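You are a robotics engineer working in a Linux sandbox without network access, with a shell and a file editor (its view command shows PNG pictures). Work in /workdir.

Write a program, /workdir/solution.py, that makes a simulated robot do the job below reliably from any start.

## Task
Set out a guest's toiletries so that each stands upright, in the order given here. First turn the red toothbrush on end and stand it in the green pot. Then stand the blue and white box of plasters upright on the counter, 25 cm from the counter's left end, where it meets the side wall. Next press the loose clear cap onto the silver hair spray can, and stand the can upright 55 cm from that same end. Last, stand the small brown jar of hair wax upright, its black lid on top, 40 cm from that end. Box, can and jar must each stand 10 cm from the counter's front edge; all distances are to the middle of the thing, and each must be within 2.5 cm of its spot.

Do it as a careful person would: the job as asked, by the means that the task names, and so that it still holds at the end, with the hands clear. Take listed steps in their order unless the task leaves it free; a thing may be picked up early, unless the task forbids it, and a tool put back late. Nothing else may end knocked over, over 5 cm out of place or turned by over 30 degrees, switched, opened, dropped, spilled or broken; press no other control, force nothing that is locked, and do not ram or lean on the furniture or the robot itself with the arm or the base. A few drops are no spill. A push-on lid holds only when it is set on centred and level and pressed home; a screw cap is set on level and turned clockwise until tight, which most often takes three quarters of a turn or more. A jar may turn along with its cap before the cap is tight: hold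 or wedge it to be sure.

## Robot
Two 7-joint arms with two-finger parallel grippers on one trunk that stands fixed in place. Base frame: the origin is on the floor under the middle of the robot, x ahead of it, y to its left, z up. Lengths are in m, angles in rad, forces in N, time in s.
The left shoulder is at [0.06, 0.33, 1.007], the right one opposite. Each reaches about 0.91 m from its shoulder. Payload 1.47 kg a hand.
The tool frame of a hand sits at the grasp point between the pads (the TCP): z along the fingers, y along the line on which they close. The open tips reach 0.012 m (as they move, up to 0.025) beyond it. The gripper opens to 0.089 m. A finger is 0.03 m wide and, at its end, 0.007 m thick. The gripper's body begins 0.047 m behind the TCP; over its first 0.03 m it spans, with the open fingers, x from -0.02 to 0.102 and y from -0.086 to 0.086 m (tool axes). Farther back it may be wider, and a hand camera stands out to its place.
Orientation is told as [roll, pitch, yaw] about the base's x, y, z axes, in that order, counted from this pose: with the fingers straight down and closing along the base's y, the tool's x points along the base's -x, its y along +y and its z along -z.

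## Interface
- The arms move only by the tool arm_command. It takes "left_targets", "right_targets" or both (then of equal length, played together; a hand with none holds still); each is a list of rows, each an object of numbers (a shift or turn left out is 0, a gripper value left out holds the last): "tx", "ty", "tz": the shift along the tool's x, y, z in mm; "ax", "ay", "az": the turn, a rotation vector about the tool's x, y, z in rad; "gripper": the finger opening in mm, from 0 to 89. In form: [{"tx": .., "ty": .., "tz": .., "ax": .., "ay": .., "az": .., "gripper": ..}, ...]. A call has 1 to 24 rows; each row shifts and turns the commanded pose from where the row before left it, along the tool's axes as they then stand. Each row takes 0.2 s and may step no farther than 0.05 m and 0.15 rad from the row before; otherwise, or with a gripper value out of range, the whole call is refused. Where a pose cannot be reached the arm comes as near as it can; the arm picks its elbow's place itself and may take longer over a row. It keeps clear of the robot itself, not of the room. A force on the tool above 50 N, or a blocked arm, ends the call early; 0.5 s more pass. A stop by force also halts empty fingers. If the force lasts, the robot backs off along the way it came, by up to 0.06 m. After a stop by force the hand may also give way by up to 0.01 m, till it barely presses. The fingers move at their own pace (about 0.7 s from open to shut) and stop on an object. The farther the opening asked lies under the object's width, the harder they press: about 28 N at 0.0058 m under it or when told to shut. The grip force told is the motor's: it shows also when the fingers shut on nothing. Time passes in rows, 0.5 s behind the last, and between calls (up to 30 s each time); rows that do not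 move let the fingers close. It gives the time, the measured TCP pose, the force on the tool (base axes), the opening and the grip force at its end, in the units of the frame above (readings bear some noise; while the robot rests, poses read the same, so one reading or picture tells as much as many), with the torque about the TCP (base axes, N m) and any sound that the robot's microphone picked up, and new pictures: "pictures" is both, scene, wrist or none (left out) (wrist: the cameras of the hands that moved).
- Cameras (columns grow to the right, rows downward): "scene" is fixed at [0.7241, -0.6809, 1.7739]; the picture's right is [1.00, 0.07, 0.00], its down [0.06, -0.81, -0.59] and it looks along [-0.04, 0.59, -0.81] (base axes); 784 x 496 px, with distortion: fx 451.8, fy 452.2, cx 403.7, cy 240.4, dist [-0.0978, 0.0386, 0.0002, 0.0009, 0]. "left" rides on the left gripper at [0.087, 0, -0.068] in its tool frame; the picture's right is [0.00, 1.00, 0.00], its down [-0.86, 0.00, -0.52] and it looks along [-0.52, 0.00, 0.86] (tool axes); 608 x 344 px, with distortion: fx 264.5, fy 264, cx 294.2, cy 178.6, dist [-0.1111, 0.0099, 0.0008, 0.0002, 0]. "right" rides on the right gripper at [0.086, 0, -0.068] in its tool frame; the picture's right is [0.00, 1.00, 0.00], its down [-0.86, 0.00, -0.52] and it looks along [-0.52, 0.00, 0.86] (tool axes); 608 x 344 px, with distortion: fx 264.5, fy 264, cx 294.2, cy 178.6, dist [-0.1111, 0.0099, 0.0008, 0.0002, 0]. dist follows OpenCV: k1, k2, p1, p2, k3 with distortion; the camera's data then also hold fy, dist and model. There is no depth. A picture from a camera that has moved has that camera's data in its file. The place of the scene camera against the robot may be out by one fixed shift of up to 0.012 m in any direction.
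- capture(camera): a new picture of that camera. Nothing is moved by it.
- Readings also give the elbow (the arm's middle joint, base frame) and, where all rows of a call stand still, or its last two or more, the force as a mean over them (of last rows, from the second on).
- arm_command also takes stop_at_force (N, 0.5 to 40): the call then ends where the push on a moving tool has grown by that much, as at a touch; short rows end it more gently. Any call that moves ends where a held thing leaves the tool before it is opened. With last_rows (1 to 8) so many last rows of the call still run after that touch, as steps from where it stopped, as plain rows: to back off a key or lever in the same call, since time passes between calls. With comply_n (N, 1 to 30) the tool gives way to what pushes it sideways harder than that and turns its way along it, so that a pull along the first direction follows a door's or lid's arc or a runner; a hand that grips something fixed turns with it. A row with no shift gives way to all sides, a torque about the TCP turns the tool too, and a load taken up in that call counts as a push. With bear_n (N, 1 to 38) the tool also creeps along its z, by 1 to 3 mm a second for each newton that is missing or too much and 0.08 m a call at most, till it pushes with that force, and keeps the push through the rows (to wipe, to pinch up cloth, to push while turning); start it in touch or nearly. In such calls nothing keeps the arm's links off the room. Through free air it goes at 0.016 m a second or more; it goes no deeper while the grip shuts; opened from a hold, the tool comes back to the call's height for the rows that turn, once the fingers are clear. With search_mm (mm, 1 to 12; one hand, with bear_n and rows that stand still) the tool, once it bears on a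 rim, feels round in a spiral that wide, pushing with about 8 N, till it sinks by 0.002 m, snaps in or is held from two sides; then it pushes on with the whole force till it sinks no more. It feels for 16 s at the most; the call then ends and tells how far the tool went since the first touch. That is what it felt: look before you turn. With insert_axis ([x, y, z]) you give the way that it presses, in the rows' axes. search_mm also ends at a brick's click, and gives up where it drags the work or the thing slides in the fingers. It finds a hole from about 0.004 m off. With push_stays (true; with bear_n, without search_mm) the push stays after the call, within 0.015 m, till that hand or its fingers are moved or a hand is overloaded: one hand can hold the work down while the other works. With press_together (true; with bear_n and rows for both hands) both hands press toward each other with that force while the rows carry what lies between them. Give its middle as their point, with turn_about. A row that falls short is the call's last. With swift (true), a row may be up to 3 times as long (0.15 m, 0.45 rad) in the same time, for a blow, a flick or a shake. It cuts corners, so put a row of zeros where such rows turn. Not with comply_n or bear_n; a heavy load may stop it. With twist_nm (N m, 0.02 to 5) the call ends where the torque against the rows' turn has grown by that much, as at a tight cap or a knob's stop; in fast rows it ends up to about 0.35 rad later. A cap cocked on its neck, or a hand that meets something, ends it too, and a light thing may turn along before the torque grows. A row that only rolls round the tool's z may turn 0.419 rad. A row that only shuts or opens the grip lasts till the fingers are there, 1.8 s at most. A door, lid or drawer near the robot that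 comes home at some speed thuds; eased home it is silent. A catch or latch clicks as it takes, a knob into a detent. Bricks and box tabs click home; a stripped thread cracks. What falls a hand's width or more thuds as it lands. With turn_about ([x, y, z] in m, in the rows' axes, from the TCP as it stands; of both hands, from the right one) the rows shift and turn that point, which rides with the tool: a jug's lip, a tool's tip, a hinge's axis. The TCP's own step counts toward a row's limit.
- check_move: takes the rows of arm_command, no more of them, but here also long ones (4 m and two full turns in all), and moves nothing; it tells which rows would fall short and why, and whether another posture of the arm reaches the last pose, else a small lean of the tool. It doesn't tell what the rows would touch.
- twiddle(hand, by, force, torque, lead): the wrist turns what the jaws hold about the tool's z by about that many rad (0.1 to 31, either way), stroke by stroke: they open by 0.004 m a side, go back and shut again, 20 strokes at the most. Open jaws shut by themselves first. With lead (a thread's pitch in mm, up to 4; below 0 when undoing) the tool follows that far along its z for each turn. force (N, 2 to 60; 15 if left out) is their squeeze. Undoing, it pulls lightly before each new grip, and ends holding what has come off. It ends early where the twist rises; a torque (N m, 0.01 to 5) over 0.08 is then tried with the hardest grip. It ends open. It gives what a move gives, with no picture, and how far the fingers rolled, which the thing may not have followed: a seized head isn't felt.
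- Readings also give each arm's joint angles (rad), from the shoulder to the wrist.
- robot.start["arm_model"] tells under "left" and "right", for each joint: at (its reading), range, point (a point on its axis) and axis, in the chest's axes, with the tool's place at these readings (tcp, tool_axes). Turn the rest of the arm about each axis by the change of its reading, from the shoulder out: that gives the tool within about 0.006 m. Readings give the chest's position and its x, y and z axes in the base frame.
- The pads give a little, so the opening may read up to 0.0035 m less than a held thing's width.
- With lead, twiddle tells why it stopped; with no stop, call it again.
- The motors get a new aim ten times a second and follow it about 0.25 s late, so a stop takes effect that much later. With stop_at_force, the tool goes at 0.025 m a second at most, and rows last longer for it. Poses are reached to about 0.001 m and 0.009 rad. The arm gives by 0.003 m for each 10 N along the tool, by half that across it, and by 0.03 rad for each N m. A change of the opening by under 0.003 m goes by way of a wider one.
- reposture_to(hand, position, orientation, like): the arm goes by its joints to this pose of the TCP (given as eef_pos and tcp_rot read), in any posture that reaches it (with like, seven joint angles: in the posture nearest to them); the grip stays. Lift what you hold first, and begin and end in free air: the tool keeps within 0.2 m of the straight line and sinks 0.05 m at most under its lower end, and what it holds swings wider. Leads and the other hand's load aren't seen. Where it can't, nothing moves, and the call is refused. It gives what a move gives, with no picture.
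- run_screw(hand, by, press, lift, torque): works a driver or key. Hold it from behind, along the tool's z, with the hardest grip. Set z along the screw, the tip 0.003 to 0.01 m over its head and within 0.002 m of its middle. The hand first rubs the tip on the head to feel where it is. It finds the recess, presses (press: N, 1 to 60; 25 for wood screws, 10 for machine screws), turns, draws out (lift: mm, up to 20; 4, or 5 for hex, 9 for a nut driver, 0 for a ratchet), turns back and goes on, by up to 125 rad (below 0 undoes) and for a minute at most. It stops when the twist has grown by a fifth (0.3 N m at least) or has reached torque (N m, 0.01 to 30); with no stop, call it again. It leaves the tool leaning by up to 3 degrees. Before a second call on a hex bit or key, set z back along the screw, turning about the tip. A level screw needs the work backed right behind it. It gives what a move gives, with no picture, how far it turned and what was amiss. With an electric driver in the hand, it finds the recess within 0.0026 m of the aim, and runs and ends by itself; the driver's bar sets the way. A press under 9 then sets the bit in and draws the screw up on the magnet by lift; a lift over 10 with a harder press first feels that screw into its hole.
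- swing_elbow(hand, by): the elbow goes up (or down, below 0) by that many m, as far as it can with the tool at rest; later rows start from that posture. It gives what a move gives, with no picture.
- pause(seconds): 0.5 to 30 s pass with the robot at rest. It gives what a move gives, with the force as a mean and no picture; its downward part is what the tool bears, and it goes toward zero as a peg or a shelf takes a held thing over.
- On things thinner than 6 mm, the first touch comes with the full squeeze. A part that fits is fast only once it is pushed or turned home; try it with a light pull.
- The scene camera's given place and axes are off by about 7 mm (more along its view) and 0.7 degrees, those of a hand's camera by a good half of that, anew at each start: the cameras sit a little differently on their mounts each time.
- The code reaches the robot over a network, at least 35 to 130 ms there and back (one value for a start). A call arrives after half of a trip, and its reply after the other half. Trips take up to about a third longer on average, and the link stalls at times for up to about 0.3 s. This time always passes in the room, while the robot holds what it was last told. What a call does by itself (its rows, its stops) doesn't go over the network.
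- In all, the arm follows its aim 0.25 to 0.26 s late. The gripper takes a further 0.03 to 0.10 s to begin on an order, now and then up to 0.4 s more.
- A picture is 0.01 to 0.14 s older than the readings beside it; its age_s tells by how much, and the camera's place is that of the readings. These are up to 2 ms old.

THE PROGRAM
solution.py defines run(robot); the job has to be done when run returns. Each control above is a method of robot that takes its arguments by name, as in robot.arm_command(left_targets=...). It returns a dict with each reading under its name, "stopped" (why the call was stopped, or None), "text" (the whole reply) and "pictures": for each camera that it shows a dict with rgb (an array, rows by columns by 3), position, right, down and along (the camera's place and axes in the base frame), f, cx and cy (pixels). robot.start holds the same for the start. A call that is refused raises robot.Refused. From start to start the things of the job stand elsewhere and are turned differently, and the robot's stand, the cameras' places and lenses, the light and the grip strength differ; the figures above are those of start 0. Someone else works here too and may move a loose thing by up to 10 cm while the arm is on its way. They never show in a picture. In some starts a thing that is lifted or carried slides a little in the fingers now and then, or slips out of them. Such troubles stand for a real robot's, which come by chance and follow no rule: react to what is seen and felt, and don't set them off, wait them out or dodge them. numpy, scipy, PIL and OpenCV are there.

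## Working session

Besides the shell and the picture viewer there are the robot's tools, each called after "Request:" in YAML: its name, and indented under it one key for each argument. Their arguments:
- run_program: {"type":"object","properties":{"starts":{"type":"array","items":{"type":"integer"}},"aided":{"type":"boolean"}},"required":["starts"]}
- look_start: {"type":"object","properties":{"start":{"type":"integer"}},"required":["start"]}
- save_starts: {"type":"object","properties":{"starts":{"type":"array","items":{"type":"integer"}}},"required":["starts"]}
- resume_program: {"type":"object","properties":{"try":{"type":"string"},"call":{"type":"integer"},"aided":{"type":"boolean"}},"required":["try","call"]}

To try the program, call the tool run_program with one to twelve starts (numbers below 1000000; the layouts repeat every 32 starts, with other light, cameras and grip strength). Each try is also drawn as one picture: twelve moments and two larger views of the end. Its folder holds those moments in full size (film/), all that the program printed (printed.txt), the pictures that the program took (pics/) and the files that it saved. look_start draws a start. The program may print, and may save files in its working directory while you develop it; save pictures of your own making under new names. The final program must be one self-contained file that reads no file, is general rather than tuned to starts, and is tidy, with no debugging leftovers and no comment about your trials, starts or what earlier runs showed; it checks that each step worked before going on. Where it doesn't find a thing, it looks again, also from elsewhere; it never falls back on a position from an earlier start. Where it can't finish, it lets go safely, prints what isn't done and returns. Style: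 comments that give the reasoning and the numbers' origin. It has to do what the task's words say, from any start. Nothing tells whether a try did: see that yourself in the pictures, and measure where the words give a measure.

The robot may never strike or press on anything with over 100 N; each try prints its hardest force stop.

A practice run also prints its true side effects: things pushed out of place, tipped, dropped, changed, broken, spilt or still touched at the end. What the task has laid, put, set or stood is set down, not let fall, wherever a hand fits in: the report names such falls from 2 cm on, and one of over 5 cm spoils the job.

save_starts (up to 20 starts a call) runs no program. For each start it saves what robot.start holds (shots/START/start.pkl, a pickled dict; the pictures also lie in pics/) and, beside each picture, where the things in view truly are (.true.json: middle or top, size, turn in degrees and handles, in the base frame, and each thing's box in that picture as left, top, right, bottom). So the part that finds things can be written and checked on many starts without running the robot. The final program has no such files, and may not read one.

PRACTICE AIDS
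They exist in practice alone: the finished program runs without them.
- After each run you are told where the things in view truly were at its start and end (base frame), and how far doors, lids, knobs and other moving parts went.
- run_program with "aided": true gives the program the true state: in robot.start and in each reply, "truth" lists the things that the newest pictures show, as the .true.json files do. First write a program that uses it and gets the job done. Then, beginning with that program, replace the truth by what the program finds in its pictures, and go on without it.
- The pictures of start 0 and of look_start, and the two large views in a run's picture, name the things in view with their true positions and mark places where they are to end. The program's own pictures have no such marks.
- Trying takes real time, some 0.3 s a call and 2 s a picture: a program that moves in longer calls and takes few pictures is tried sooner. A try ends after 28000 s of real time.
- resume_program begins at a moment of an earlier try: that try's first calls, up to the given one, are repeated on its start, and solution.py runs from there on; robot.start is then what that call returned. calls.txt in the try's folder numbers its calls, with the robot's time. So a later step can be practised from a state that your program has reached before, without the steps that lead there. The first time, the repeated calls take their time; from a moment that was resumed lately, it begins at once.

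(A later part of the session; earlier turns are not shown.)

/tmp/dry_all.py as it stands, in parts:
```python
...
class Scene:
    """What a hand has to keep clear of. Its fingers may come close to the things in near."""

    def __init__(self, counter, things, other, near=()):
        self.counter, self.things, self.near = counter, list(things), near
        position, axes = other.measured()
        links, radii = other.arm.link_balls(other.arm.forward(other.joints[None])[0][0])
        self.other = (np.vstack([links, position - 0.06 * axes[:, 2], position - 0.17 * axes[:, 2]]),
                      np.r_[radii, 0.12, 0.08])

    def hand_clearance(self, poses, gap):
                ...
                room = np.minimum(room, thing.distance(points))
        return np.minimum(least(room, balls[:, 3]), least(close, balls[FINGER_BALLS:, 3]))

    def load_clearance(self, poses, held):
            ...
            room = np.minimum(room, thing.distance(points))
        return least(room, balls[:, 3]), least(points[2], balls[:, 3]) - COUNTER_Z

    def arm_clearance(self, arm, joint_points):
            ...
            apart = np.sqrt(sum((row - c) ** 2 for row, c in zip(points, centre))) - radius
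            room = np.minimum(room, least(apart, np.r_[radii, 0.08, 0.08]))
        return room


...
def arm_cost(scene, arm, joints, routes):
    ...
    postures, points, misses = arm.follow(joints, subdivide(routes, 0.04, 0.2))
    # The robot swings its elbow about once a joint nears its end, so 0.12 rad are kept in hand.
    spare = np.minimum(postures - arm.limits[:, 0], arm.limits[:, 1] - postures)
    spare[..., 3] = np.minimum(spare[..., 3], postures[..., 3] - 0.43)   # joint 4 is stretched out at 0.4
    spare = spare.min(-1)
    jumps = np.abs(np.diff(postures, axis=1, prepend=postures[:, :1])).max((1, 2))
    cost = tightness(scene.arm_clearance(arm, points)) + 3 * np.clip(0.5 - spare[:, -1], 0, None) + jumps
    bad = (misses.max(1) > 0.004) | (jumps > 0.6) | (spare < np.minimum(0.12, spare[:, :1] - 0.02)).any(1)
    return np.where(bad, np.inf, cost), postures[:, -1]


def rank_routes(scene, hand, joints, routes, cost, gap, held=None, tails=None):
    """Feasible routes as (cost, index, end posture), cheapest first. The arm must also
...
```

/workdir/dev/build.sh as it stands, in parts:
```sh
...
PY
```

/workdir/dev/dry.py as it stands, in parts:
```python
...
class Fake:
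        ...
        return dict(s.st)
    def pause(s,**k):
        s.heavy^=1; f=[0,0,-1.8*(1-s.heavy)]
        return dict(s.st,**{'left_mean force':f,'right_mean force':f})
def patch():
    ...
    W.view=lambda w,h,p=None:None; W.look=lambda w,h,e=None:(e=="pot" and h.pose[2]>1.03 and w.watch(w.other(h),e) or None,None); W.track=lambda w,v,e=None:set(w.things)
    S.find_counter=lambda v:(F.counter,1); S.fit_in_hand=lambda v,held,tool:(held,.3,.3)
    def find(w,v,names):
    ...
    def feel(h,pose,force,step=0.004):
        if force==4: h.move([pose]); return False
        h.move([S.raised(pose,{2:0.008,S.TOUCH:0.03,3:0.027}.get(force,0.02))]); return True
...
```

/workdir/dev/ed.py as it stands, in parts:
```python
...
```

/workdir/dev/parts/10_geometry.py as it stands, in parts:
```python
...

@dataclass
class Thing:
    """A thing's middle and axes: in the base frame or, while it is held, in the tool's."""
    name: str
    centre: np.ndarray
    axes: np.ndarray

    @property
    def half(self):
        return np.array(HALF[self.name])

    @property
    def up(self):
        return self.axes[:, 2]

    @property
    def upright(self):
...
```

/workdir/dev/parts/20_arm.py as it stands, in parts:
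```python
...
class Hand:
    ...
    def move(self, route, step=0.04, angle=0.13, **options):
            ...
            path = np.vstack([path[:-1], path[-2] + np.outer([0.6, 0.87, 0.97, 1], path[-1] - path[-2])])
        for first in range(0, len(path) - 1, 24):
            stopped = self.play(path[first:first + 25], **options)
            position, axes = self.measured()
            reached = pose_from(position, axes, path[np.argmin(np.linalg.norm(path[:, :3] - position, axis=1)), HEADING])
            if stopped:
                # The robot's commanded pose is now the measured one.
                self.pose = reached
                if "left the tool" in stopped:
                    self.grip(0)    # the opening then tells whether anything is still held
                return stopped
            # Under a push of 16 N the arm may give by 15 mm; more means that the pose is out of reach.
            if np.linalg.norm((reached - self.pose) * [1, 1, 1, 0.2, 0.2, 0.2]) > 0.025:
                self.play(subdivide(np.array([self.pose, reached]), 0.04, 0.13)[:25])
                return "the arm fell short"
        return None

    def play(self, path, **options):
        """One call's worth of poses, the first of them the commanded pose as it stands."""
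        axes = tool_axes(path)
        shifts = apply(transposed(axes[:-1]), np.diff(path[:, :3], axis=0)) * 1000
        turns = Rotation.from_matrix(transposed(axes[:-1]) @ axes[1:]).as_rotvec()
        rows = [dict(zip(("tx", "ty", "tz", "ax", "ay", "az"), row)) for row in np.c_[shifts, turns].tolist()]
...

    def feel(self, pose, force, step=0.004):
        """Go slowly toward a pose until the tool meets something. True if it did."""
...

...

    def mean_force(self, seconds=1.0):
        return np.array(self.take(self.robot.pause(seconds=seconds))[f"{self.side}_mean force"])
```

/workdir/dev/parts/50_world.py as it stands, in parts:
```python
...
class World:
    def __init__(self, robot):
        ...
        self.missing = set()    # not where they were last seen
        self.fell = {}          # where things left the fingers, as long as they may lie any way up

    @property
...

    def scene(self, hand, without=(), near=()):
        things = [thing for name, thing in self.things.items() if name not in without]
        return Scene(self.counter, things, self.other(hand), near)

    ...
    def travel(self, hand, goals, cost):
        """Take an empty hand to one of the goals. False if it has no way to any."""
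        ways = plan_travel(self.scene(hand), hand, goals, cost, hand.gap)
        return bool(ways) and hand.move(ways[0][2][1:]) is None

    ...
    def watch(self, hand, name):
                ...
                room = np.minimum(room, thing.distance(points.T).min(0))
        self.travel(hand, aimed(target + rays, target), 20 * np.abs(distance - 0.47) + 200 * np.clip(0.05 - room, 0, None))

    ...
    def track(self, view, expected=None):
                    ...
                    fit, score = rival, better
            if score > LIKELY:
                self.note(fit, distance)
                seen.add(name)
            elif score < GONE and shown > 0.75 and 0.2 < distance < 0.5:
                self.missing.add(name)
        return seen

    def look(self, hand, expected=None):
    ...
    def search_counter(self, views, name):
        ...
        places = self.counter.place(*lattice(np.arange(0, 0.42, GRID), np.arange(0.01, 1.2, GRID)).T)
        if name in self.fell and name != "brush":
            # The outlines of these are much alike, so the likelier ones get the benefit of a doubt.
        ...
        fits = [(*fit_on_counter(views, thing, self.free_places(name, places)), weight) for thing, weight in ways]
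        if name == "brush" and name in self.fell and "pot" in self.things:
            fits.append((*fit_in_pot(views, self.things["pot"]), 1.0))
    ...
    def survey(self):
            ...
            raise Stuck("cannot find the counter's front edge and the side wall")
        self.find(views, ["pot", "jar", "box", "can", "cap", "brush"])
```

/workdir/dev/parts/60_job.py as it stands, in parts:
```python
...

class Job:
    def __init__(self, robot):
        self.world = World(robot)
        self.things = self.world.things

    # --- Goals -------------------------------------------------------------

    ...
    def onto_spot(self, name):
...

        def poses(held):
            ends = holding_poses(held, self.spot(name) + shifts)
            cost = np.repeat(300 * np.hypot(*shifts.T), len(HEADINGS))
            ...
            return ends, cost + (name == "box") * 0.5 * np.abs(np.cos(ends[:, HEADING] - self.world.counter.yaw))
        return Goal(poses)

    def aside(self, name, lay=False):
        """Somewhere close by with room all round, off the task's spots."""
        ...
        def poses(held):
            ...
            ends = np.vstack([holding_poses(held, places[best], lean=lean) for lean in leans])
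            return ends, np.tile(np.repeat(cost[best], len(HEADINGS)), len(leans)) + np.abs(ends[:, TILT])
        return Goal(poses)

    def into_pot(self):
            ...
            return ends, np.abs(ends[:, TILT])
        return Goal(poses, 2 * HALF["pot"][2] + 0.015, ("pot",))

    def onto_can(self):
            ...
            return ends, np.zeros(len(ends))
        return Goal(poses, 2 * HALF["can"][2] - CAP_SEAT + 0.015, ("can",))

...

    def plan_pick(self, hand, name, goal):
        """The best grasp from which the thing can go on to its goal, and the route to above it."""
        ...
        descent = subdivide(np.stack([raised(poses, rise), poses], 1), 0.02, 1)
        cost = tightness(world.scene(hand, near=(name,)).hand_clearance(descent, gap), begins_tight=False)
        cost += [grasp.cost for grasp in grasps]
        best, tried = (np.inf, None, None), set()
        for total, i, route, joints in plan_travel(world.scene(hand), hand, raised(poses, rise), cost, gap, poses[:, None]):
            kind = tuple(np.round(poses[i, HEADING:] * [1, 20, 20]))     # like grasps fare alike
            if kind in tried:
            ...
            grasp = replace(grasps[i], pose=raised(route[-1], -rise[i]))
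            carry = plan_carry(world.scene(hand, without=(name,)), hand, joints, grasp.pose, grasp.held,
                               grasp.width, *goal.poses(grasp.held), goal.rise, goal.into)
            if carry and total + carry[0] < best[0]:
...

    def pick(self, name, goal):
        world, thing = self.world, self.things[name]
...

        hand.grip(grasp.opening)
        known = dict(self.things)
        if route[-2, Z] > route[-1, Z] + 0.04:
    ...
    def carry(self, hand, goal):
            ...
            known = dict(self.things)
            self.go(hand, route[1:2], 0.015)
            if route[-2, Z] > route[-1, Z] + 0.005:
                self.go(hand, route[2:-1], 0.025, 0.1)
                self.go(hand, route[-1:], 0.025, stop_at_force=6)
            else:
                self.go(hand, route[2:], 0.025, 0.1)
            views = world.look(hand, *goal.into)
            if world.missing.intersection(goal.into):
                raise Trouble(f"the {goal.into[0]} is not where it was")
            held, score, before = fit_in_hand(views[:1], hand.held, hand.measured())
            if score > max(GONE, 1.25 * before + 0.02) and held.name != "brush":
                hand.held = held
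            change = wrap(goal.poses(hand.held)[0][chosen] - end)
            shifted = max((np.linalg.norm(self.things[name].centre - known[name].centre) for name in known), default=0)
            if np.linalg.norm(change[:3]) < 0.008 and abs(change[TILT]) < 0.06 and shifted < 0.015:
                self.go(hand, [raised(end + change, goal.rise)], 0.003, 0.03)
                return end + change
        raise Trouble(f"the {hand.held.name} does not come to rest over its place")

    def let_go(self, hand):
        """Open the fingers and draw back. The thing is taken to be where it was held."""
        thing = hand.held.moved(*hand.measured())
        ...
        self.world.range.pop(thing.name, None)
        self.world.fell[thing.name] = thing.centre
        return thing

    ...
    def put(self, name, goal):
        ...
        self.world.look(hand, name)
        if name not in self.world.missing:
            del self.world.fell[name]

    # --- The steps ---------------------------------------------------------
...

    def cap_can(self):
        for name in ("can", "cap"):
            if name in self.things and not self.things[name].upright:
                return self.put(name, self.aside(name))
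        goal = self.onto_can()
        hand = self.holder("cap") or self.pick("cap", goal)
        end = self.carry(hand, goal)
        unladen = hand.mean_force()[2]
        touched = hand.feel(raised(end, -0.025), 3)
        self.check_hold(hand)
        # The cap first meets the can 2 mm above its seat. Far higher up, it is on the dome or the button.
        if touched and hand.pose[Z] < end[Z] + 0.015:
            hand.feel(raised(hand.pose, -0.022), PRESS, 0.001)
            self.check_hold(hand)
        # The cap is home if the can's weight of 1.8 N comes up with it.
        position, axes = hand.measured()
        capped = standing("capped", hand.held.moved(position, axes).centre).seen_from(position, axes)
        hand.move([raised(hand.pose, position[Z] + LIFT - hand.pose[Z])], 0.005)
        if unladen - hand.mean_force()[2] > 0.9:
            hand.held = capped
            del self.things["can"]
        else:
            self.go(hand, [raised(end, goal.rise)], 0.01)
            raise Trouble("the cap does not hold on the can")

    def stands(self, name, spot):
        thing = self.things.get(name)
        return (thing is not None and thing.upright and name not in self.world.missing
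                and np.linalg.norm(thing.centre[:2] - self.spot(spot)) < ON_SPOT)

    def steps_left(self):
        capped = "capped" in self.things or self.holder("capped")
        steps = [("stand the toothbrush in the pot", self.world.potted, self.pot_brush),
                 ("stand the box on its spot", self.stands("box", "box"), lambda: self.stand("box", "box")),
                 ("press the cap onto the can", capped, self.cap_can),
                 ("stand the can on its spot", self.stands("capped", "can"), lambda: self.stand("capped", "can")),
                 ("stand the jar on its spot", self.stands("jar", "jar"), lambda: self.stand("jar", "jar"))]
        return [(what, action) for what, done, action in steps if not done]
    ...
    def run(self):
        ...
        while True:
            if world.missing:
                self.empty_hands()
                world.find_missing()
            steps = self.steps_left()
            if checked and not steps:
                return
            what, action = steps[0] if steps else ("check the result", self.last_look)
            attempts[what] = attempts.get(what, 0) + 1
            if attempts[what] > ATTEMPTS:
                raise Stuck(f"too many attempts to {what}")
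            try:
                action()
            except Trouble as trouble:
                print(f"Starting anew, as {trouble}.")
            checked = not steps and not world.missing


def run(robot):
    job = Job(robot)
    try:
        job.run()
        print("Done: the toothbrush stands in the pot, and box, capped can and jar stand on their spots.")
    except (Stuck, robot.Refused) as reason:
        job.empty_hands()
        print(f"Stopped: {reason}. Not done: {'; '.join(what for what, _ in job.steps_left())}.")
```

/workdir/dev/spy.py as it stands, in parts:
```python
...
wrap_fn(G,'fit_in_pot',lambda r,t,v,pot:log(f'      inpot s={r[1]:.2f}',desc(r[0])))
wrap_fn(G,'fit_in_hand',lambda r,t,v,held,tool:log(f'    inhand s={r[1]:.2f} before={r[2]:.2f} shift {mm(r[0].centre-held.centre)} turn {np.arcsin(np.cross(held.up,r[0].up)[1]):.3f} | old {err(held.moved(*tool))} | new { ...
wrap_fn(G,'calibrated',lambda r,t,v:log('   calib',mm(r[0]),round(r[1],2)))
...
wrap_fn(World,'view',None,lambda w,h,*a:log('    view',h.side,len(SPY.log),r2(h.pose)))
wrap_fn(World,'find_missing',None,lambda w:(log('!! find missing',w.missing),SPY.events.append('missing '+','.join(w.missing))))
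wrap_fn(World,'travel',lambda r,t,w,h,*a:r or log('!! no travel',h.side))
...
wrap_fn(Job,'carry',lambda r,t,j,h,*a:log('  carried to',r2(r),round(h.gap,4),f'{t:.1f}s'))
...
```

```bash
cd /workdir/dev && export OMP_NUM_THREADS=1 OPENBLAS_NUM_THREADS=1 && python - <<'E'
from ed import *
# --- arm: commanded pose after a stop
cut(20,'''        for first in range(0, len(path) - 1, 24):''','''    def play(''','''        for first in range(0, len(path) - 1, 24):
            stopped = self.play(path[first:first + 25], **options)
            position, axes = self.measured()
            line = subdivide(path[first:first + 25], 0.0002, 0.005)
            nearest = line[np.argmin(np.linalg.norm(line[:, :3] - position, axis=1)
                                     + 0.02 * np.linalg.norm(tool_axes(line) - axes, axis=(1, 2)))]
            reached = pose_from(position, axes, nearest[HEADING])
            if stopped:
                # After a touch that was asked for, the robot's commanded pose lies on the rows'
                # line, as far along as the tool got. After any other stop it is the measured one.
                self.pose = nearest if "as much as was asked" in stopped else reached
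                if "left the tool" in stopped:
                    self.grip(0)    # the opening then tells whether anything is still held
                return stopped.split(";")[0]
            # Under a push of 16 N the arm may give by 15 mm; more means that the pose is out of reach.
            if np.linalg.norm((reached - self.pose) * [1, 1, 1, 0.2, 0.2, 0.2]) > 0.025:
                self.play(subdivide(np.array([self.pose, reached]), 0.04, 0.13)[:25])
                return "the arm fell short"
        return None

''')
cut(20,'    def mean_force',None,'''    def load(self):
        """The weight that the hand bears, as the mean over a second."""
        return -self.take(self.robot.pause(seconds=1.0))[f"{self.side}_mean force"][Z]
''')
# --- plan: reserve for look-ahead
sub(30,'''    """What a hand has to keep clear of. Its fingers may come close to the things in near."""

    def __init__(self, counter, things, other, near=()):
        self.counter, self.things, self.near = counter, list(things), near
''','''    """What a hand has to keep clear of. Its fingers may come close to the things in near.
    A plan for later is made with a reserve, so that it still works when its time comes."""

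    def __init__(self, counter, things, other, near=(), reserve=False):
        self.counter, self.things, self.near = counter, list(things), near
        self.margin = 0.003 * reserve
        # The robot swings its elbow about once a joint nears its end, so 0.12 rad are kept in hand.
        self.joint_margin = 0.12 + 0.12 * reserve
''')
sub(30,'''        return np.minimum(least(room, balls[:, 3]), least(close, balls[FINGER_BALLS:, 3]))''',
'''        return np.minimum(least(room, balls[:, 3]), least(close, balls[FINGER_BALLS:, 3])) - self.margin''')
sub(30,'''        return least(room, balls[:, 3]), least(points[2]''','''        return least(room, balls[:, 3]) - self.margin, least(points[2]''')
sub(30,'''np.r_[radii, 0.08, 0.08]))
        return room
''','''np.r_[radii, 0.08, 0.08]))
        return room - 3 * self.margin
''')
cut(30,'''    # The robot swings its elbow about once a joint nears its end, so 0.12 rad are kept in hand.
    spare =''','''    return np.where(bad''','''    spare = np.minimum(postures - arm.limits[:, 0], arm.limits[:, 1] - postures)
    # The elbow is stretched out at 0.4, and close to that it gains hardly any reach.
    spare[..., 3] = np.minimum(spare[..., 3], 0.7 * (postures[..., 3] - 0.43))
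    spare = spare.min(-1)
    jumps = np.abs(np.diff(postures, axis=1, prepend=postures[:, :1])).max((1, 2))
    cramped = np.clip(0.5 - spare, 0, None)
    cost = tightness(scene.arm_clearance(arm, points)) + 2 * cramped[:, -1] + 2 * cramped.max(1) + jumps
    needed = np.minimum(scene.joint_margin, spare[:, :1] - 0.02)
    bad = (misses.max(1) > 0.004) | (jumps > 0.6) | (spare < needed).any(1)
''')
# --- world
sub(50,'''    def scene(self, hand, without=(), near=()):
        things = [thing for name, thing in self.things.items() if name not in without]
        return Scene(self.counter, things, self.other(hand), near)''','''    def scene(self, hand, without=(), **options):
        things = [thing for name, thing in self.things.items() if name not in without]
        return Scene(self.counter, things, self.other(hand), **options)''')
sub(50,'''        self.fell = {}          # where things left the fingers, as long as they may lie any way up
''','''        self.faint = set()      # once taken for gone though they had not moved
        self.surveyed = False   # from then on, a missing thing may have fallen any way up
''')
sub(50,'''        self.travel(hand, aimed(target + rays, target), 20 * np.abs(distance - 0.47) + 200 * np.clip(0.05 - room, 0, None))''',
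'''        # From the other hand's side it also sees best how that one's load has slid.
        cost = 2 * np.abs(np.cos(bearing - self.other(hand).pose[HEADING]))
        cost += 20 * np.abs(distance - 0.47) + 200 * np.clip(0.05 - room, 0, None)
        self.travel(hand, aimed(target + rays, target), cost)''')
sub(50,'''            if score > LIKELY:
                self.note(fit, distance)
                seen.add(name)
            elif score < GONE and shown > 0.75 and 0.2 < distance < 0.5:
                self.missing.add(name)''','''            if score > LIKELY:
                self.note(fit, distance)
                seen.add(name)
            elif name in self.faint:
                seen |= {name} if score > GONE else set()
            elif score < GONE and shown > 0.75 and 0.2 < distance < 0.5:
                self.missing.add(name)''')
sub(50,'''        if name in self.fell and name != "brush":''','''        if self.surveyed and name not in ("brush", "pot"):''')
sub(50,'''        if name == "brush" and name in self.fell and "pot" in self.things:''','''        if self.surveyed and name == "brush":''')
sub(50,'''            if score > LIKELY:
                self.range.pop(name, None)
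''','''            if score > LIKELY:
                if name in self.range and np.linalg.norm(thing.centre - self.things[name].centre) < 0.008:
                    self.faint.add(name)
                self.range.pop(name, None)
''')
sub(50,'''        self.find(views, ["pot", "jar", "box", "can", "cap", "brush"])
''','''        self.find(views, ["pot", "jar", "box", "can", "cap", "brush"])
        self.find_missing()
        self.surveyed = True
''')
# --- job
sub(60,'''            carry = plan_carry(world.scene(hand, without=(name,)), hand, joints, grasp.pose, grasp.held,
                               grasp.width, *goal.poses(grasp.held), goal.rise, goal.into)''','''            carry = plan_carry(world.scene(hand, (name, *without), reserve=True), hand, joints, grasp.pose,
                               grasp.held, grasp.width, *goal.poses(grasp.held), goal.rise, goal.into)''')
sub(60,'def plan_pick(self, hand, name, goal):','def plan_pick(self, hand, name, goal, without):')
sub(60,'''        cost = tightness(world.scene(hand, near=(name,)).hand_clearance(descent, gap), begins_tight=False)
        cost += [grasp.cost for grasp in grasps]
        best, tried = (np.inf, None, None), set()
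        for total, i, route, joints in plan_travel(world.scene(hand), hand, raised(poses, rise), cost, gap, poses[:, None]):
''','''        cost = tightness(world.scene(hand, without, near=(name,)).hand_clearance(descent, gap), begins_tight=False)
        cost += [grasp.cost for grasp in grasps]
        ways = plan_travel(world.scene(hand, without), hand, raised(poses, rise), cost, gap, poses[:, None])
        best, tried = (np.inf, None, None), set()
        for total, i, route, joints in ways:
''')
cut(60,'''    def pick(self, name, goal):''','''        hand.grip(grasp.opening)
        known''','''    def choose(self, name, goal, without=()):
        """Hand, grasp and route to take a thing to its goal, were some others not there; or None."""
        # The hand on whose side the thing and its goal lie gets the first try.
        for hand in self.world.hands[::1 if self.things[name].centre[Y] + goal.place[Y] > -0.1 else -1]:
            self.world.stand_by(self.world.other(hand))
            grasp, route = self.plan_pick(hand, name, goal, without)
            if grasp:
                return hand, grasp, route
        return None

    def make_way(self, name, goal):
        """No hand can take a thing to its goal: move a neighbour aside, or bring the two closer."""
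        ends = np.array([self.things[name].centre[:2], goal.place])
        for other in [other for other in self.things if other not in (name, "brush", "pot", *goal.into)]:
            close = np.linalg.norm(ends - self.things[other].centre[:2], axis=1).min() < 0.2
            if close and self.choose(name, goal, without=(other,)):
                return self.put(other, self.aside(other, away=ends))
        if np.linalg.norm(ends[0] - ends[1]) > 0.2 or "can" not in goal.into:
            return self.put(name, self.aside(name, near=goal.place))
        return self.put("can", self.aside("can", near=self.spot("can"), away=ends[1:]))

    def pick(self, name, goal):
        world, thing = self.world, self.things[name]
        choice = self.choose(name, goal)
        if choice is None:
            raise NoWay(name, goal)
        hand, grasp, route = choice

''')
cut(60,'@dataclass\nclass Goal','class Job:','''@dataclass
class Goal:
    """Where a held thing is to go. poses(held) gives the hand's end poses and their costs."""
    place: np.ndarray
    poses: object
    rise: float = LIFT      # the way ends this far above, and the rest is felt for
    into: tuple = ()        # the thing that it goes into or onto


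class NoWay(Trouble):
    def __init__(self, name, goal):
        super().__init__(f"neither hand can bring the {name} to its place")
        self.name, self.goal = name, goal


''')
sub(60,'''        return Goal(poses)

    def aside''','''        return Goal(self.spot(name), poses)

    def aside''')
cut(60,'    def aside','''        def poses(held):
            leans''','''    def aside(self, name, near=None, away=(), lay=False):
        """A place with room all round, off the task's spots and well away from some other
        places, as near as may be to where the thing is or to a given place."""
        from_edge, from_wall = lattice(np.arange(0.08, 0.27, 0.03), np.arange(0.12, 1.05, 0.03)).T
        beside_sink = (from_edge < 0.18) | (from_wall < 0.55)
        places = self.world.counter.place(from_edge[beside_sink], from_wall[beside_sink])
        taken = [thing.centre[:2] for other, thing in self.things.items() if other != name]
        taken += [self.spot(other) for other in FROM_WALL]
        wanted = [0.16 if "brush" in (name, other) else 0.11 for other in self.things if other != name]
        wanted += [0.11] * len(FROM_WALL) + [0.2] * len(away)
        lack = np.clip(wanted - np.linalg.norm(places[:, None] - [*taken, *away], axis=2), 0, None)
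        if near is None:
            near = self.holder(name).pose[:2] if self.holder(name) else self.things[name].centre[:2]
        cost = 5 * np.linalg.norm(places - near, axis=1) + 60 * lack.max(1)
        best = np.argsort(cost)[:8]

''')
sub(60,'''np.abs(ends[:, TILT])
        return Goal(poses)''','''np.abs(ends[:, TILT])
        return Goal(places[best[0]], poses)''')
sub(60,'''        return Goal(poses, 2 * HALF["pot"][2] + 0.015, ("pot",))''','''        # Its foot passes 25 mm over the rim, which allows for a slide in the fingers.
        return Goal(self.things["pot"].centre[:2], poses, 2 * HALF["pot"][2] - POT_FLOOR + 0.025, ("pot",))''')
sub(60,'''        return Goal(poses, 2 * HALF["can"][2] - CAP_SEAT + 0.015, ("can",))''','''        return Goal(self.things["can"].centre[:2], poses, 2 * HALF["can"][2] - CAP_SEAT + 0.025, ("can",))''')
cut(60,'''            self.go(hand, route[1:2], 0.015)''','''    def let_go''','''            self.go(hand, route[1:2], 0.015)
            self.go(hand, route[2:-1], 0.02, 0.1)
            # A thing that has slid down in the fingers meets what is under it early.
            if hand.feel(route[-1], 6, 0.02):
                self.go(hand, [raised(hand.pose, LIFT)], 0.015)
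            self.check_hold(hand)
            views = world.look(hand, *goal.into)
            if world.missing.intersection(goal.into):
                raise Trouble(f"the {goal.into[0]} is not where it was")
            if goal.into:
                # The hand's own camera sees the cap well, but the thin brush only edge on.
                hand.held, _ = fit_in_hand(views[:1 + (hand.held.name == "brush")], hand.held, hand.measured())
            change = wrap(goal.poses(hand.held)[0][chosen] - end)
            shifted = max(np.linalg.norm(self.things[name].centre - known[name].centre) for name in known)
            if np.linalg.norm(change[:2]) < 0.008 and abs(change[TILT]) < 0.06 and shifted < 0.015:
                end = end + change
                self.go(hand, [raised(end, hand.pose[Z] - end[Z])], 0.003, 0.03)
                return end
        raise Trouble(f"the {hand.held.name} does not come to rest over its place")

''')
sub(60,'''        self.world.fell[thing.name] = thing.centre
''','')
sub(60,'''        if name not in self.world.missing:
            del self.world.fell[name]
''','')
cut(60,'    def cap_can','    def stands','''    def cap_can(self):
        for name in ("can", "cap", "capped"):
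            if name in self.things and not self.things[name].upright:
                return self.put(name, self.aside(name))
        if "capped" in self.things:
            # The cap has come down on the can, or the can has fallen, so it may be loose.
            return self.press_home(self.pick("capped", self.onto_spot("can")))
        goal = self.onto_can()
        hand = self.holder("cap") or self.pick("cap", goal)
        end = self.carry(hand, goal)
        touched = hand.feel(raised(end, -0.025), 3)
        self.check_hold(hand)
        # The cap first meets the can 2 mm above its seat. Far higher up, it is on the dome or the button.
        if not touched or hand.pose[Z] > end[Z] + 0.015:
            self.go(hand, [raised(end, goal.rise)], 0.01)
            raise Trouble("the cap did not go onto the can")
        tool = hand.measured()
        hand.held = standing("capped", hand.held.moved(*tool).centre).seen_from(*tool)
        del self.things["can"]
        return self.press_home(hand)

    def press_home(self, hand):
        """Press the cap down and try it: it is home if the can's weight of 1.6 N comes up with it."""
        can = standing("can", hand.held.moved(*hand.measured()).centre)
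        hand.feel(raised(hand.pose, -0.022), PRESS, 0.001)
        self.check_hold(hand)
        position, axes = hand.measured()
        hand.held = standing("capped", can.centre).seen_from(position, axes)
        self.go(hand, [raised(hand.pose, position[Z] + LIFT - hand.pose[Z])], 0.005)
        self.cap_holds = hand.load() > 0.9
        if not self.cap_holds:
            cap = standing("cap", can.centre).moved(CAP_SEAT * UP, np.eye(3))
            hand.held, self.things["can"] = cap.seen_from(position, axes), can
            self.go(hand, [raised(hand.pose, self.onto_can().rise - LIFT)], 0.01)
            raise Trouble("the cap does not hold on the can")

''')
sub(60,'''        self.things = self.world.things
''','''        self.things = self.world.things
        self.cap_holds = False
''')
sub(60,'''        capped = "capped" in self.things or self.holder("capped")
''','')
sub(60,'''("press the cap onto the can", capped, self.cap_can)''','''("press the cap onto the can", self.cap_holds, self.cap_can)''')
cut(60,'''            if world.missing:
                self.empty_hands()''','''def run(robot)''','''            if world.missing:
                self.empty_hands()
                self.cap_holds &= "capped" not in world.missing
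                world.find_missing()
            steps = self.steps_left()
            if checked and not steps:
                return
            what, action = steps[0] if steps else ("check the result", self.last_look)
            attempts[what] = attempts.get(what, 0) + 1
            if attempts[what] > ATTEMPTS:
                raise Stuck(f"too many attempts to {what}")
            try:
                try:
                    action()
                except NoWay as blocked:
                    self.make_way(blocked.name, blocked.goal)
            except Trouble as trouble:
                print(f"Starting anew, as {trouble}.")
                # What fails twice with one grasp is tried with a fresh one.
                if attempts[what] % 2 == 0:
                    self.empty_hands()
            checked = not steps and not world.missing


''')
s=open('spy.py').read()
s=s.replace("wrap_fn(G,'fit_in_hand',lambda r,t,v,held,tool:log(f'    inhand s={r[1]:.2f} before={r[2]:.2f} shift {mm(r[0].centre-held.centre)} turn {np.arcsin(np.cross(held.up,r[0].up)[1]):.3f} | old {err(held.moved(*tool))} | new {err(r[0].moved(*tool))}'))",
"wrap_fn(G,'fit_in_hand',lambda r,t,v,held,tool:log(f'    inhand s={r[1]:.2f} shift {mm(r[0].centre-held.centre)} turn {np.arcsin(np.cross(held.up,r[0].up)[1]):.3f} | old {err(held.moved(*tool))} | new {err(r[0].moved(*tool))}'))")
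s=s.replace("lambda r,t,j,h,n,g:log('plan_pick'","lambda r,t,j,h,n,g,w:log('plan_pick'")
s=s.replace("round(h.gap,4),f'{t:.1f}s'))","round(h.gap,4),f'{t:.1f}s',h.held.name,err(h.held.moved(*h.measured()))))")
s=s.replace("wrap_fn(Hand,'mean_force',lambda r,t,h,*a:log('   mean force',r.tolist()))","wrap_fn(Hand,'load',lambda r,t,h,*a:log('   load',r))\nwrap_fn(Job,'make_way',None,lambda j,n,g:(log('!! make way',n),SPY.events.append('make way '+n)))")
s=s.replace("None,lambda w:(log('!! find missing',w.missing),SPY.events.append('missing '+','.join(w.missing))))","None,lambda w:w.missing and (log('!! find missing',w.missing),SPY.events.append('missing '+','.join(w.missing))))")
open('spy.py','w').write(s)
s=open('dry.py').read()
s=s.replace("S.fit_in_hand=lambda v,held,tool:(held,.3,.3)","S.fit_in_hand=lambda v,held,tool:(held,.3)").replace("s.heavy^=1; f=[0,0,-1.8*(1-s.heavy)]","f=[0,0,-1.8]").replace("if force==4: h.move","if force in(4,6): h.move")
open('dry.py','w').write(s)
E
(python dry.py $(seq 0 15) > /tmp/d0.txt 2>&1 &  python dry.py $(seq 16 31) > /tmp/d1.txt 2>&1; wait); cat /tmp/d0.txt /tmp/d1.txt | cut -c1-250
```

```text
0 ok rows 540 50s r:brush[0.26, 0.0, 0.0] l:box[5.59, 0.0, 0.0] l:cap[4.19, 0.42, 0.0] l:jar[5.24, 0.21, 0.0] 
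1 ok rows 543 17s r:brush[-1.47, 0.0, 0.0] l:box[5.59, -0.35, 0.16] l:cap[5.24, 0.0, 0.0] l:jar[3.67, 0.0, 0.0] 
2 ok rows 622 13s r:brush[0.37, 0.0, 0.0] l:box[8.73, 0.0, 0.0] l:cap[5.24, 0.0, 0.0] l:jar[3.67, 0.0, 0.0] 
3 ok rows 648 21s r:brush[1.57, 0.0, 0.0] l:box[5.59, -0.35, 0.16] l:cap[5.24, 0.0, 0.0] l:jar[4.97, 0.0, 0.0] 
4 ok rows 608 18s r:brush[0.68, 0.0, 0.0] l:box[8.73, 0.0, 0.0] l:cap[8.12, 0.21, 0.0] l:jar[3.67, 0.0, 0.0] 
5 ok rows 528 18s r:brush[-0.3, 0.0, 0.0] l:box[8.73, 0.0, 0.0] l:cap[5.24, 0.0, 0.0] l:jar[4.19, 0.0, 0.0] 
6 ok rows 561 20s r:brush[-2.04, 0.0, 0.0] l:box[8.73, 0.0, 0.0] l:cap[8.12, 0.21, 0.0] l:jar[7.85, 0.0, 0.0] 
7 ok rows 559 21s r:brush[1.17, 0.0, 0.0] l:box[8.73, 0.0, 0.0] l:cap[5.24, 0.0, 0.0] l:jar[3.67, 0.0, 0.0] 
8 ok rows 496 22s r:brush[0.42, 0.0, 0.0] l:box[2.44, -0.35, 0.0] l:cap[1.57, 0.42, 0.0] l:jar[0.79, 0.42, 0.0] 
9 ok rows 524 42s r:brush[1.85, 0.0, 0.0] l:box[8.73, 0.17, 0.0] l:cap[7.85, 0.42, 0.0] l:jar[6.81, 0.21, 0.0] 
10 ok rows 610 32s r:brush[-1.55, 0.0, 0.0] l:box[8.73, 0.0, 0.0] l:cap[8.12, 0.21, 0.0] l:jar[5.5, 0.0, 0.0] 
11 ok rows 545 22s r:brush[-1.03, 0.0, 0.0] l:box[8.73, -0.35, 0.0] l:cap[8.12, 0.21, 0.0] l:jar[3.67, 0.0, 0.0] 
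12 ok rows 619 19s r:brush[-1.5, 0.0, 0.0] l:box[8.73, 0.0, 0.0] l:cap[5.24, 0.0, 0.0] l:jar[3.67, 0.0, 0.0] 
13 ok rows 618 20s r:brush[-1.47, 0.0, 0.0] l:box[8.73, 0.0, 0.0] l:cap[8.12, 0.21, 0.0] l:jar[3.67, 0.0, 0.0] 
14 ok rows 612 19s r:brush[-0.91, 0.0, 0.0] l:box[8.73, 0.0, 0.0] l:cap[5.24, 0.0, 0.0] l:jar[3.67, 0.0, 0.0] 
15 ok rows 548 21s r:brush[0.49, 0.0, 0.0] l:box[8.73, 0.0, 0.0] l:cap[5.24, 0.0, 0.0] l:jar[3.67, 0.0, 0.0] 
16 ok rows 594 17s r:brush[-0.1, 0.0, 0.0] l:box[5.59, 0.0, 0.0] l:cap[5.24, 0.0, 0.0] l:jar[3.67, 0.0, 0.0] 
17 ok rows 602 22s r:brush[0.09, 0.0, 0.0] l:box[5.59, -0.35, 0.0] l:cap[5.24, 0.21, 0.0] l:jar[5.5, 0.0, 0.0] 
18 ok rows 622 14s r:brush[0.56, 0.0, 0.0] l:box[8.73, 0.0, 0.0] l:cap[5.24, 0.0, 0.0] l:jar[3.67, 0.0, 0.0] 
19 ok rows 604 13s r:brush[-1.06, 0.0, 0.0] l:box[5.59, -0.35, 0.0] l:cap[5.24, 0.0, 0.0] l:jar[3.67, 0.0, 0.0] 
20 ok rows 550 13s r:brush[-1.15, 0.0, 0.0] l:box[8.73, 0.0, 0.0] l:cap[5.24, 0.0, 0.0] l:jar[3.67, 0.0, 0.0] 
21 ok rows 608 16s r:brush[2.01, 0.0, 0.0] l:box[8.73, 0.0, 0.0] l:cap[5.24, 0.0, 0.0] l:jar[4.97, 0.0, 0.0] 
22 ok rows 607 18s r:brush[-1.78, 0.0, 0.0] l:box[8.73, 0.0, 0.0] l:cap[5.24, 0.0, 0.0] l:jar[3.67, 0.0, 0.0] 
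23 ok rows 588 31s r:brush[-1.27, 0.0, 0.0] l:box[-0.7, -0.35, 0.16] l:cap[1.83, 0.0, 0.0] l:jar[1.57, 0.0, 0.0] 
24 ok rows 554 23s r:brush[-1.5, 0.0, 0.0] l:box[5.59, 0.0, 0.16] l:cap[5.24, 0.0, 0.0] l:jar[3.67, 0.0, 0.0] 
25 ok rows 544 32s r:brush[-1.55, 0.0, 0.0] l:box[8.73, 0.0, 0.0] l:cap[8.12, 0.21, 0.0] l:jar[5.5, 0.0, 0.0] 
26 ok rows 529 25s r:brush[-1.5, 0.0, 0.0] l:box[8.73, 0.52, 0.0] l:cap[5.24, 0.21, 0.0] l:jar[5.24, 0.0, 0.0] 
27 ok rows 567 21s r:brush[1.1, 0.0, 0.0] l:box[8.73, 0.0, -0.16] l:cap[7.85, 0.42, 0.0] l:jar[7.07, 0.42, 0.0] 
28 ok rows 514 15s r:brush[0.05, -0.17, 0.0] l:box[5.59, 0.0, 0.0] l:cap[5.24, 0.21, 0.0] l:jar[4.97, 0.21, 0.0] 
29 ok rows 599 29s r:brush[-0.26, 0.0, 0.0] l:box[5.59, -0.35, 0.16] l:cap[3.93, 0.21, 0.0] l:jar[4.45, 0.0, 0.0] 
30 ok rows 542 18s r:brush[1.5, 0.0, 0.0] l:box[8.73, 0.0, 0.0] l:cap[5.24, 0.0, 0.0] l:jar[3.67, 0.0, 0.0] 
31 ok rows 461 59s r:brush[1.66, 0.0, 0.0] NOTRAVEL right [0.35, -0.42, 1.21, -1.84, -0.5, 0.0] l:box[5.59, 0.0, 0.0] NOTRAVEL right [0.35, -0.42, 1.21, -1.84, -0.5, 0.0] NOTRAVEL right [0.35, -0.42, 1.21, -1.84, -0.5, 0.0] l:cap[4.19, 0.42, 0.0] NOT
```

```bash
cd /workdir/dev && export OMP_NUM_THREADS=1 OPENBLAS_NUM_THREADS=1 && tail -1 /tmp/d1.txt | cut -c230-900; cat > /tmp/t.py <<'E'
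import sys; sys.path.insert(0,'/workdir/dev')
import dry; from dry import *
tr=S.World.travel
def travel(w,h,g,c):
    r=tr(w,h,g,c)
    print(h.side,r,r2(h.pose),r2(h.joints))
    if not r:
        print({k:r2(t.centre) for k,t in w.things.items()}); sc=w.scene(h); print(sc.hand_clearance(h.pose[None],h.gap),sc.arm_clearance(h.arm,h.arm.forward(h.joints[None])[0]))
        for dz in (.02,.05,.1,.15):
            p=S.subdivide(np.array([[h.pose,S.raised(h.pose,dz)]]),.02,.1); po,pts,mi=h.arm.follow(h.joints,p); print(dz,r2(po[0,-1]),mi.max(),sc.hand_clearance(p,h.gap).min(),sc.arm_clearance(h.arm,pts).min())
        sys.stdout.flush(); raise SystemExit
    return r
S.World.travel=travel
F=dry.F=Fake(31); S.run(F)
E
python /tmp/t.py
```

```text
[4.19, 0.42, 0.0] NOTRAVEL right [0.35, -0.42, 1.21, -1.84, -0.5, 0.0] NOTRAVEL right [0.35, -0.42, 1.21, -1.84, -0.5, 0.0] NOTRAVEL right [0.35, -0.42, 1.21, -1.84, -0.5, 0.0] l:jar[4.97, 0.0, 0.0] NOTRAVEL right [0.35, -0.42, 1.21, -1.84, -0.5, 0.0] NOTRAVEL right [0.35, -0.42, 1.21, -1.84, -0.5, 0.0] 
right True [0.48, -0.34, 1.16, 0.0, 0.5, 0.0] [0.07, -0.56, -0.07, 2.19, -0.05, 1.02, 0.01]
left True [0.48, 0.04, 1.16, 6.28, 0.5, 0.0] [0.65, -0.18, 0.08, 1.84, -0.35, 1.12, 0.82]
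left True [0.48, 0.26, 1.16, 6.28, 0.5, 0.0] [0.54, -0.55, -0.24, 2.16, -0.31, 1.06, 0.4]
left True [0.35, 0.28, 1.21, 8.16, -0.45, 0.0] [0.15, -0.65, -0.19, 2.0, 0.31, 1.64, 1.91]
left True [0.4, 0.09, 1.07, 8.38, -0.53, 0.0] [0.19, -0.59, 0.25, 2.43, 0.57, 0.9, 2.25]
left True [0.35, 0.28, 1.21, 8.16, -0.45, 0.0] [0.15, -0.65, -0.19, 2.0, 0.31, 1.64, 1.91]
right True [0.5, -0.16, 1.16, -0.0, 0.5, 0.0] [-0.09, 0.24, 0.8, 1.26, 2.65, -1.32, -2.45]
right False [0.5, -0.16, 1.16, -0.0, 0.5, 0.0] [-0.09, 0.24, 0.8, 1.26, 2.65, -1.32, -2.45]
{'pot': [0.54, -0.16, 0.87], 'jar': [0.58, 0.18, 0.85], 'box': [0.58, 0.49, 0.87], 'can': [0.54, 0.01, 0.92], 'cap': [0.58, 0.28, 0.85], 'brush': [0.56, -0.16, 0.92]}
[0.1396137] [0.2436939]
0.02 [-0.05, 0.28, 0.81, 1.15, 2.62, -1.4, -2.46] 1.1669145347170497e-05 0.1396137 0.2435752621634693
0.05 [0.04, 0.37, 0.81, 0.94, 2.54, -1.54, -2.48] 3.098907397196826e-05 0.1396137 0.2435752621634693
0.1 [0.41, 0.56, 0.99, 0.38, 2.02, -1.95, -2.57] 0.05639267655229741 0.1396137 0.2435752621634693
0.15 [0.17, 0.44, 1.44, 0.65, 2.2, -2.03, -2.32] 0.15580452334104045 0.1396137 0.2126410016495231
```

```bash
cd /workdir/dev && export OMP_NUM_THREADS=1 OPENBLAS_NUM_THREADS=1 && python - <<'E'
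from ed import *
sub(20,'''    def feel(self''','''    def unbend(self):
        """Come back to the same pose with the wrist bent the usual way, in which it reaches more."""
        orientation = self.read("tcp_rot").tolist()
        try:
            self.take(self.robot.reposture_to(hand=self.side, position=self.read("eef_pos").tolist(),
                                              orientation=orientation, like=[*self.arm.zero[:6].tolist(), 0.0]))
        except self.robot.Refused:
            return
        self.pose = pose_from(*self.measured(), self.pose[HEADING])

    def feel(self''')
sub(50,'''        ways = plan_travel(self.scene(hand), hand, goals, cost, hand.gap)
''','''        # That manoeuvre may dip by 0.05 m.
        if hand.joints[5] < 0 and hand.pose[Z] > OVER_ALL + 0.05:
            hand.unbend()
        ways = plan_travel(self.scene(hand), hand, goals, cost, hand.gap)
''')
s=open('spy.py').read()
s=s.replace("wrap_fn(Hand,'load'","wrap_fn(Hand,'unbend',lambda r,t,h:(log('!! unbent',r2(h.joints),r2(h.pose)),SPY.events.append('unbend')),lambda h:log('!! unbend',r2(h.joints),r2(h.pose)))\nwrap_fn(Hand,'load'")
open('spy.py','w').write(s)
s=open('dry.py').read()
s=s.replace("    def pause(","""    def reposture_to(s,hand,position,orientation,like):
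        q=np.array(s.st[hand+'_joint angles']); q[4]=S.wrap(q[4]+np.pi); q[5]*=-1; q[6]=S.wrap(q[6]+np.pi); s.out.append('UNBEND')
        R=Rot.from_euler('xyz',orientation).as_matrix()@np.diag([-1.,1,-1]); s.st[hand+'_joint angles']=s.arm[hand].follow(q,np.array([[S.pose_from(position,R,0)]*4]))[0][0,-1]
        return dict(s.st)
    def pause(""")
open('dry.py','w').write(s)
E
python dry.py 31; ./build.sh dev
```

```text
31 ok rows 542 15s r:brush[1.66, 0.0, 0.0] UNBEND l:box[5.59, 0.0, 0.0] l:cap[5.24, 0.0, 0.0] l:jar[3.67, 0.0, 0.0] 
1850 lines
```

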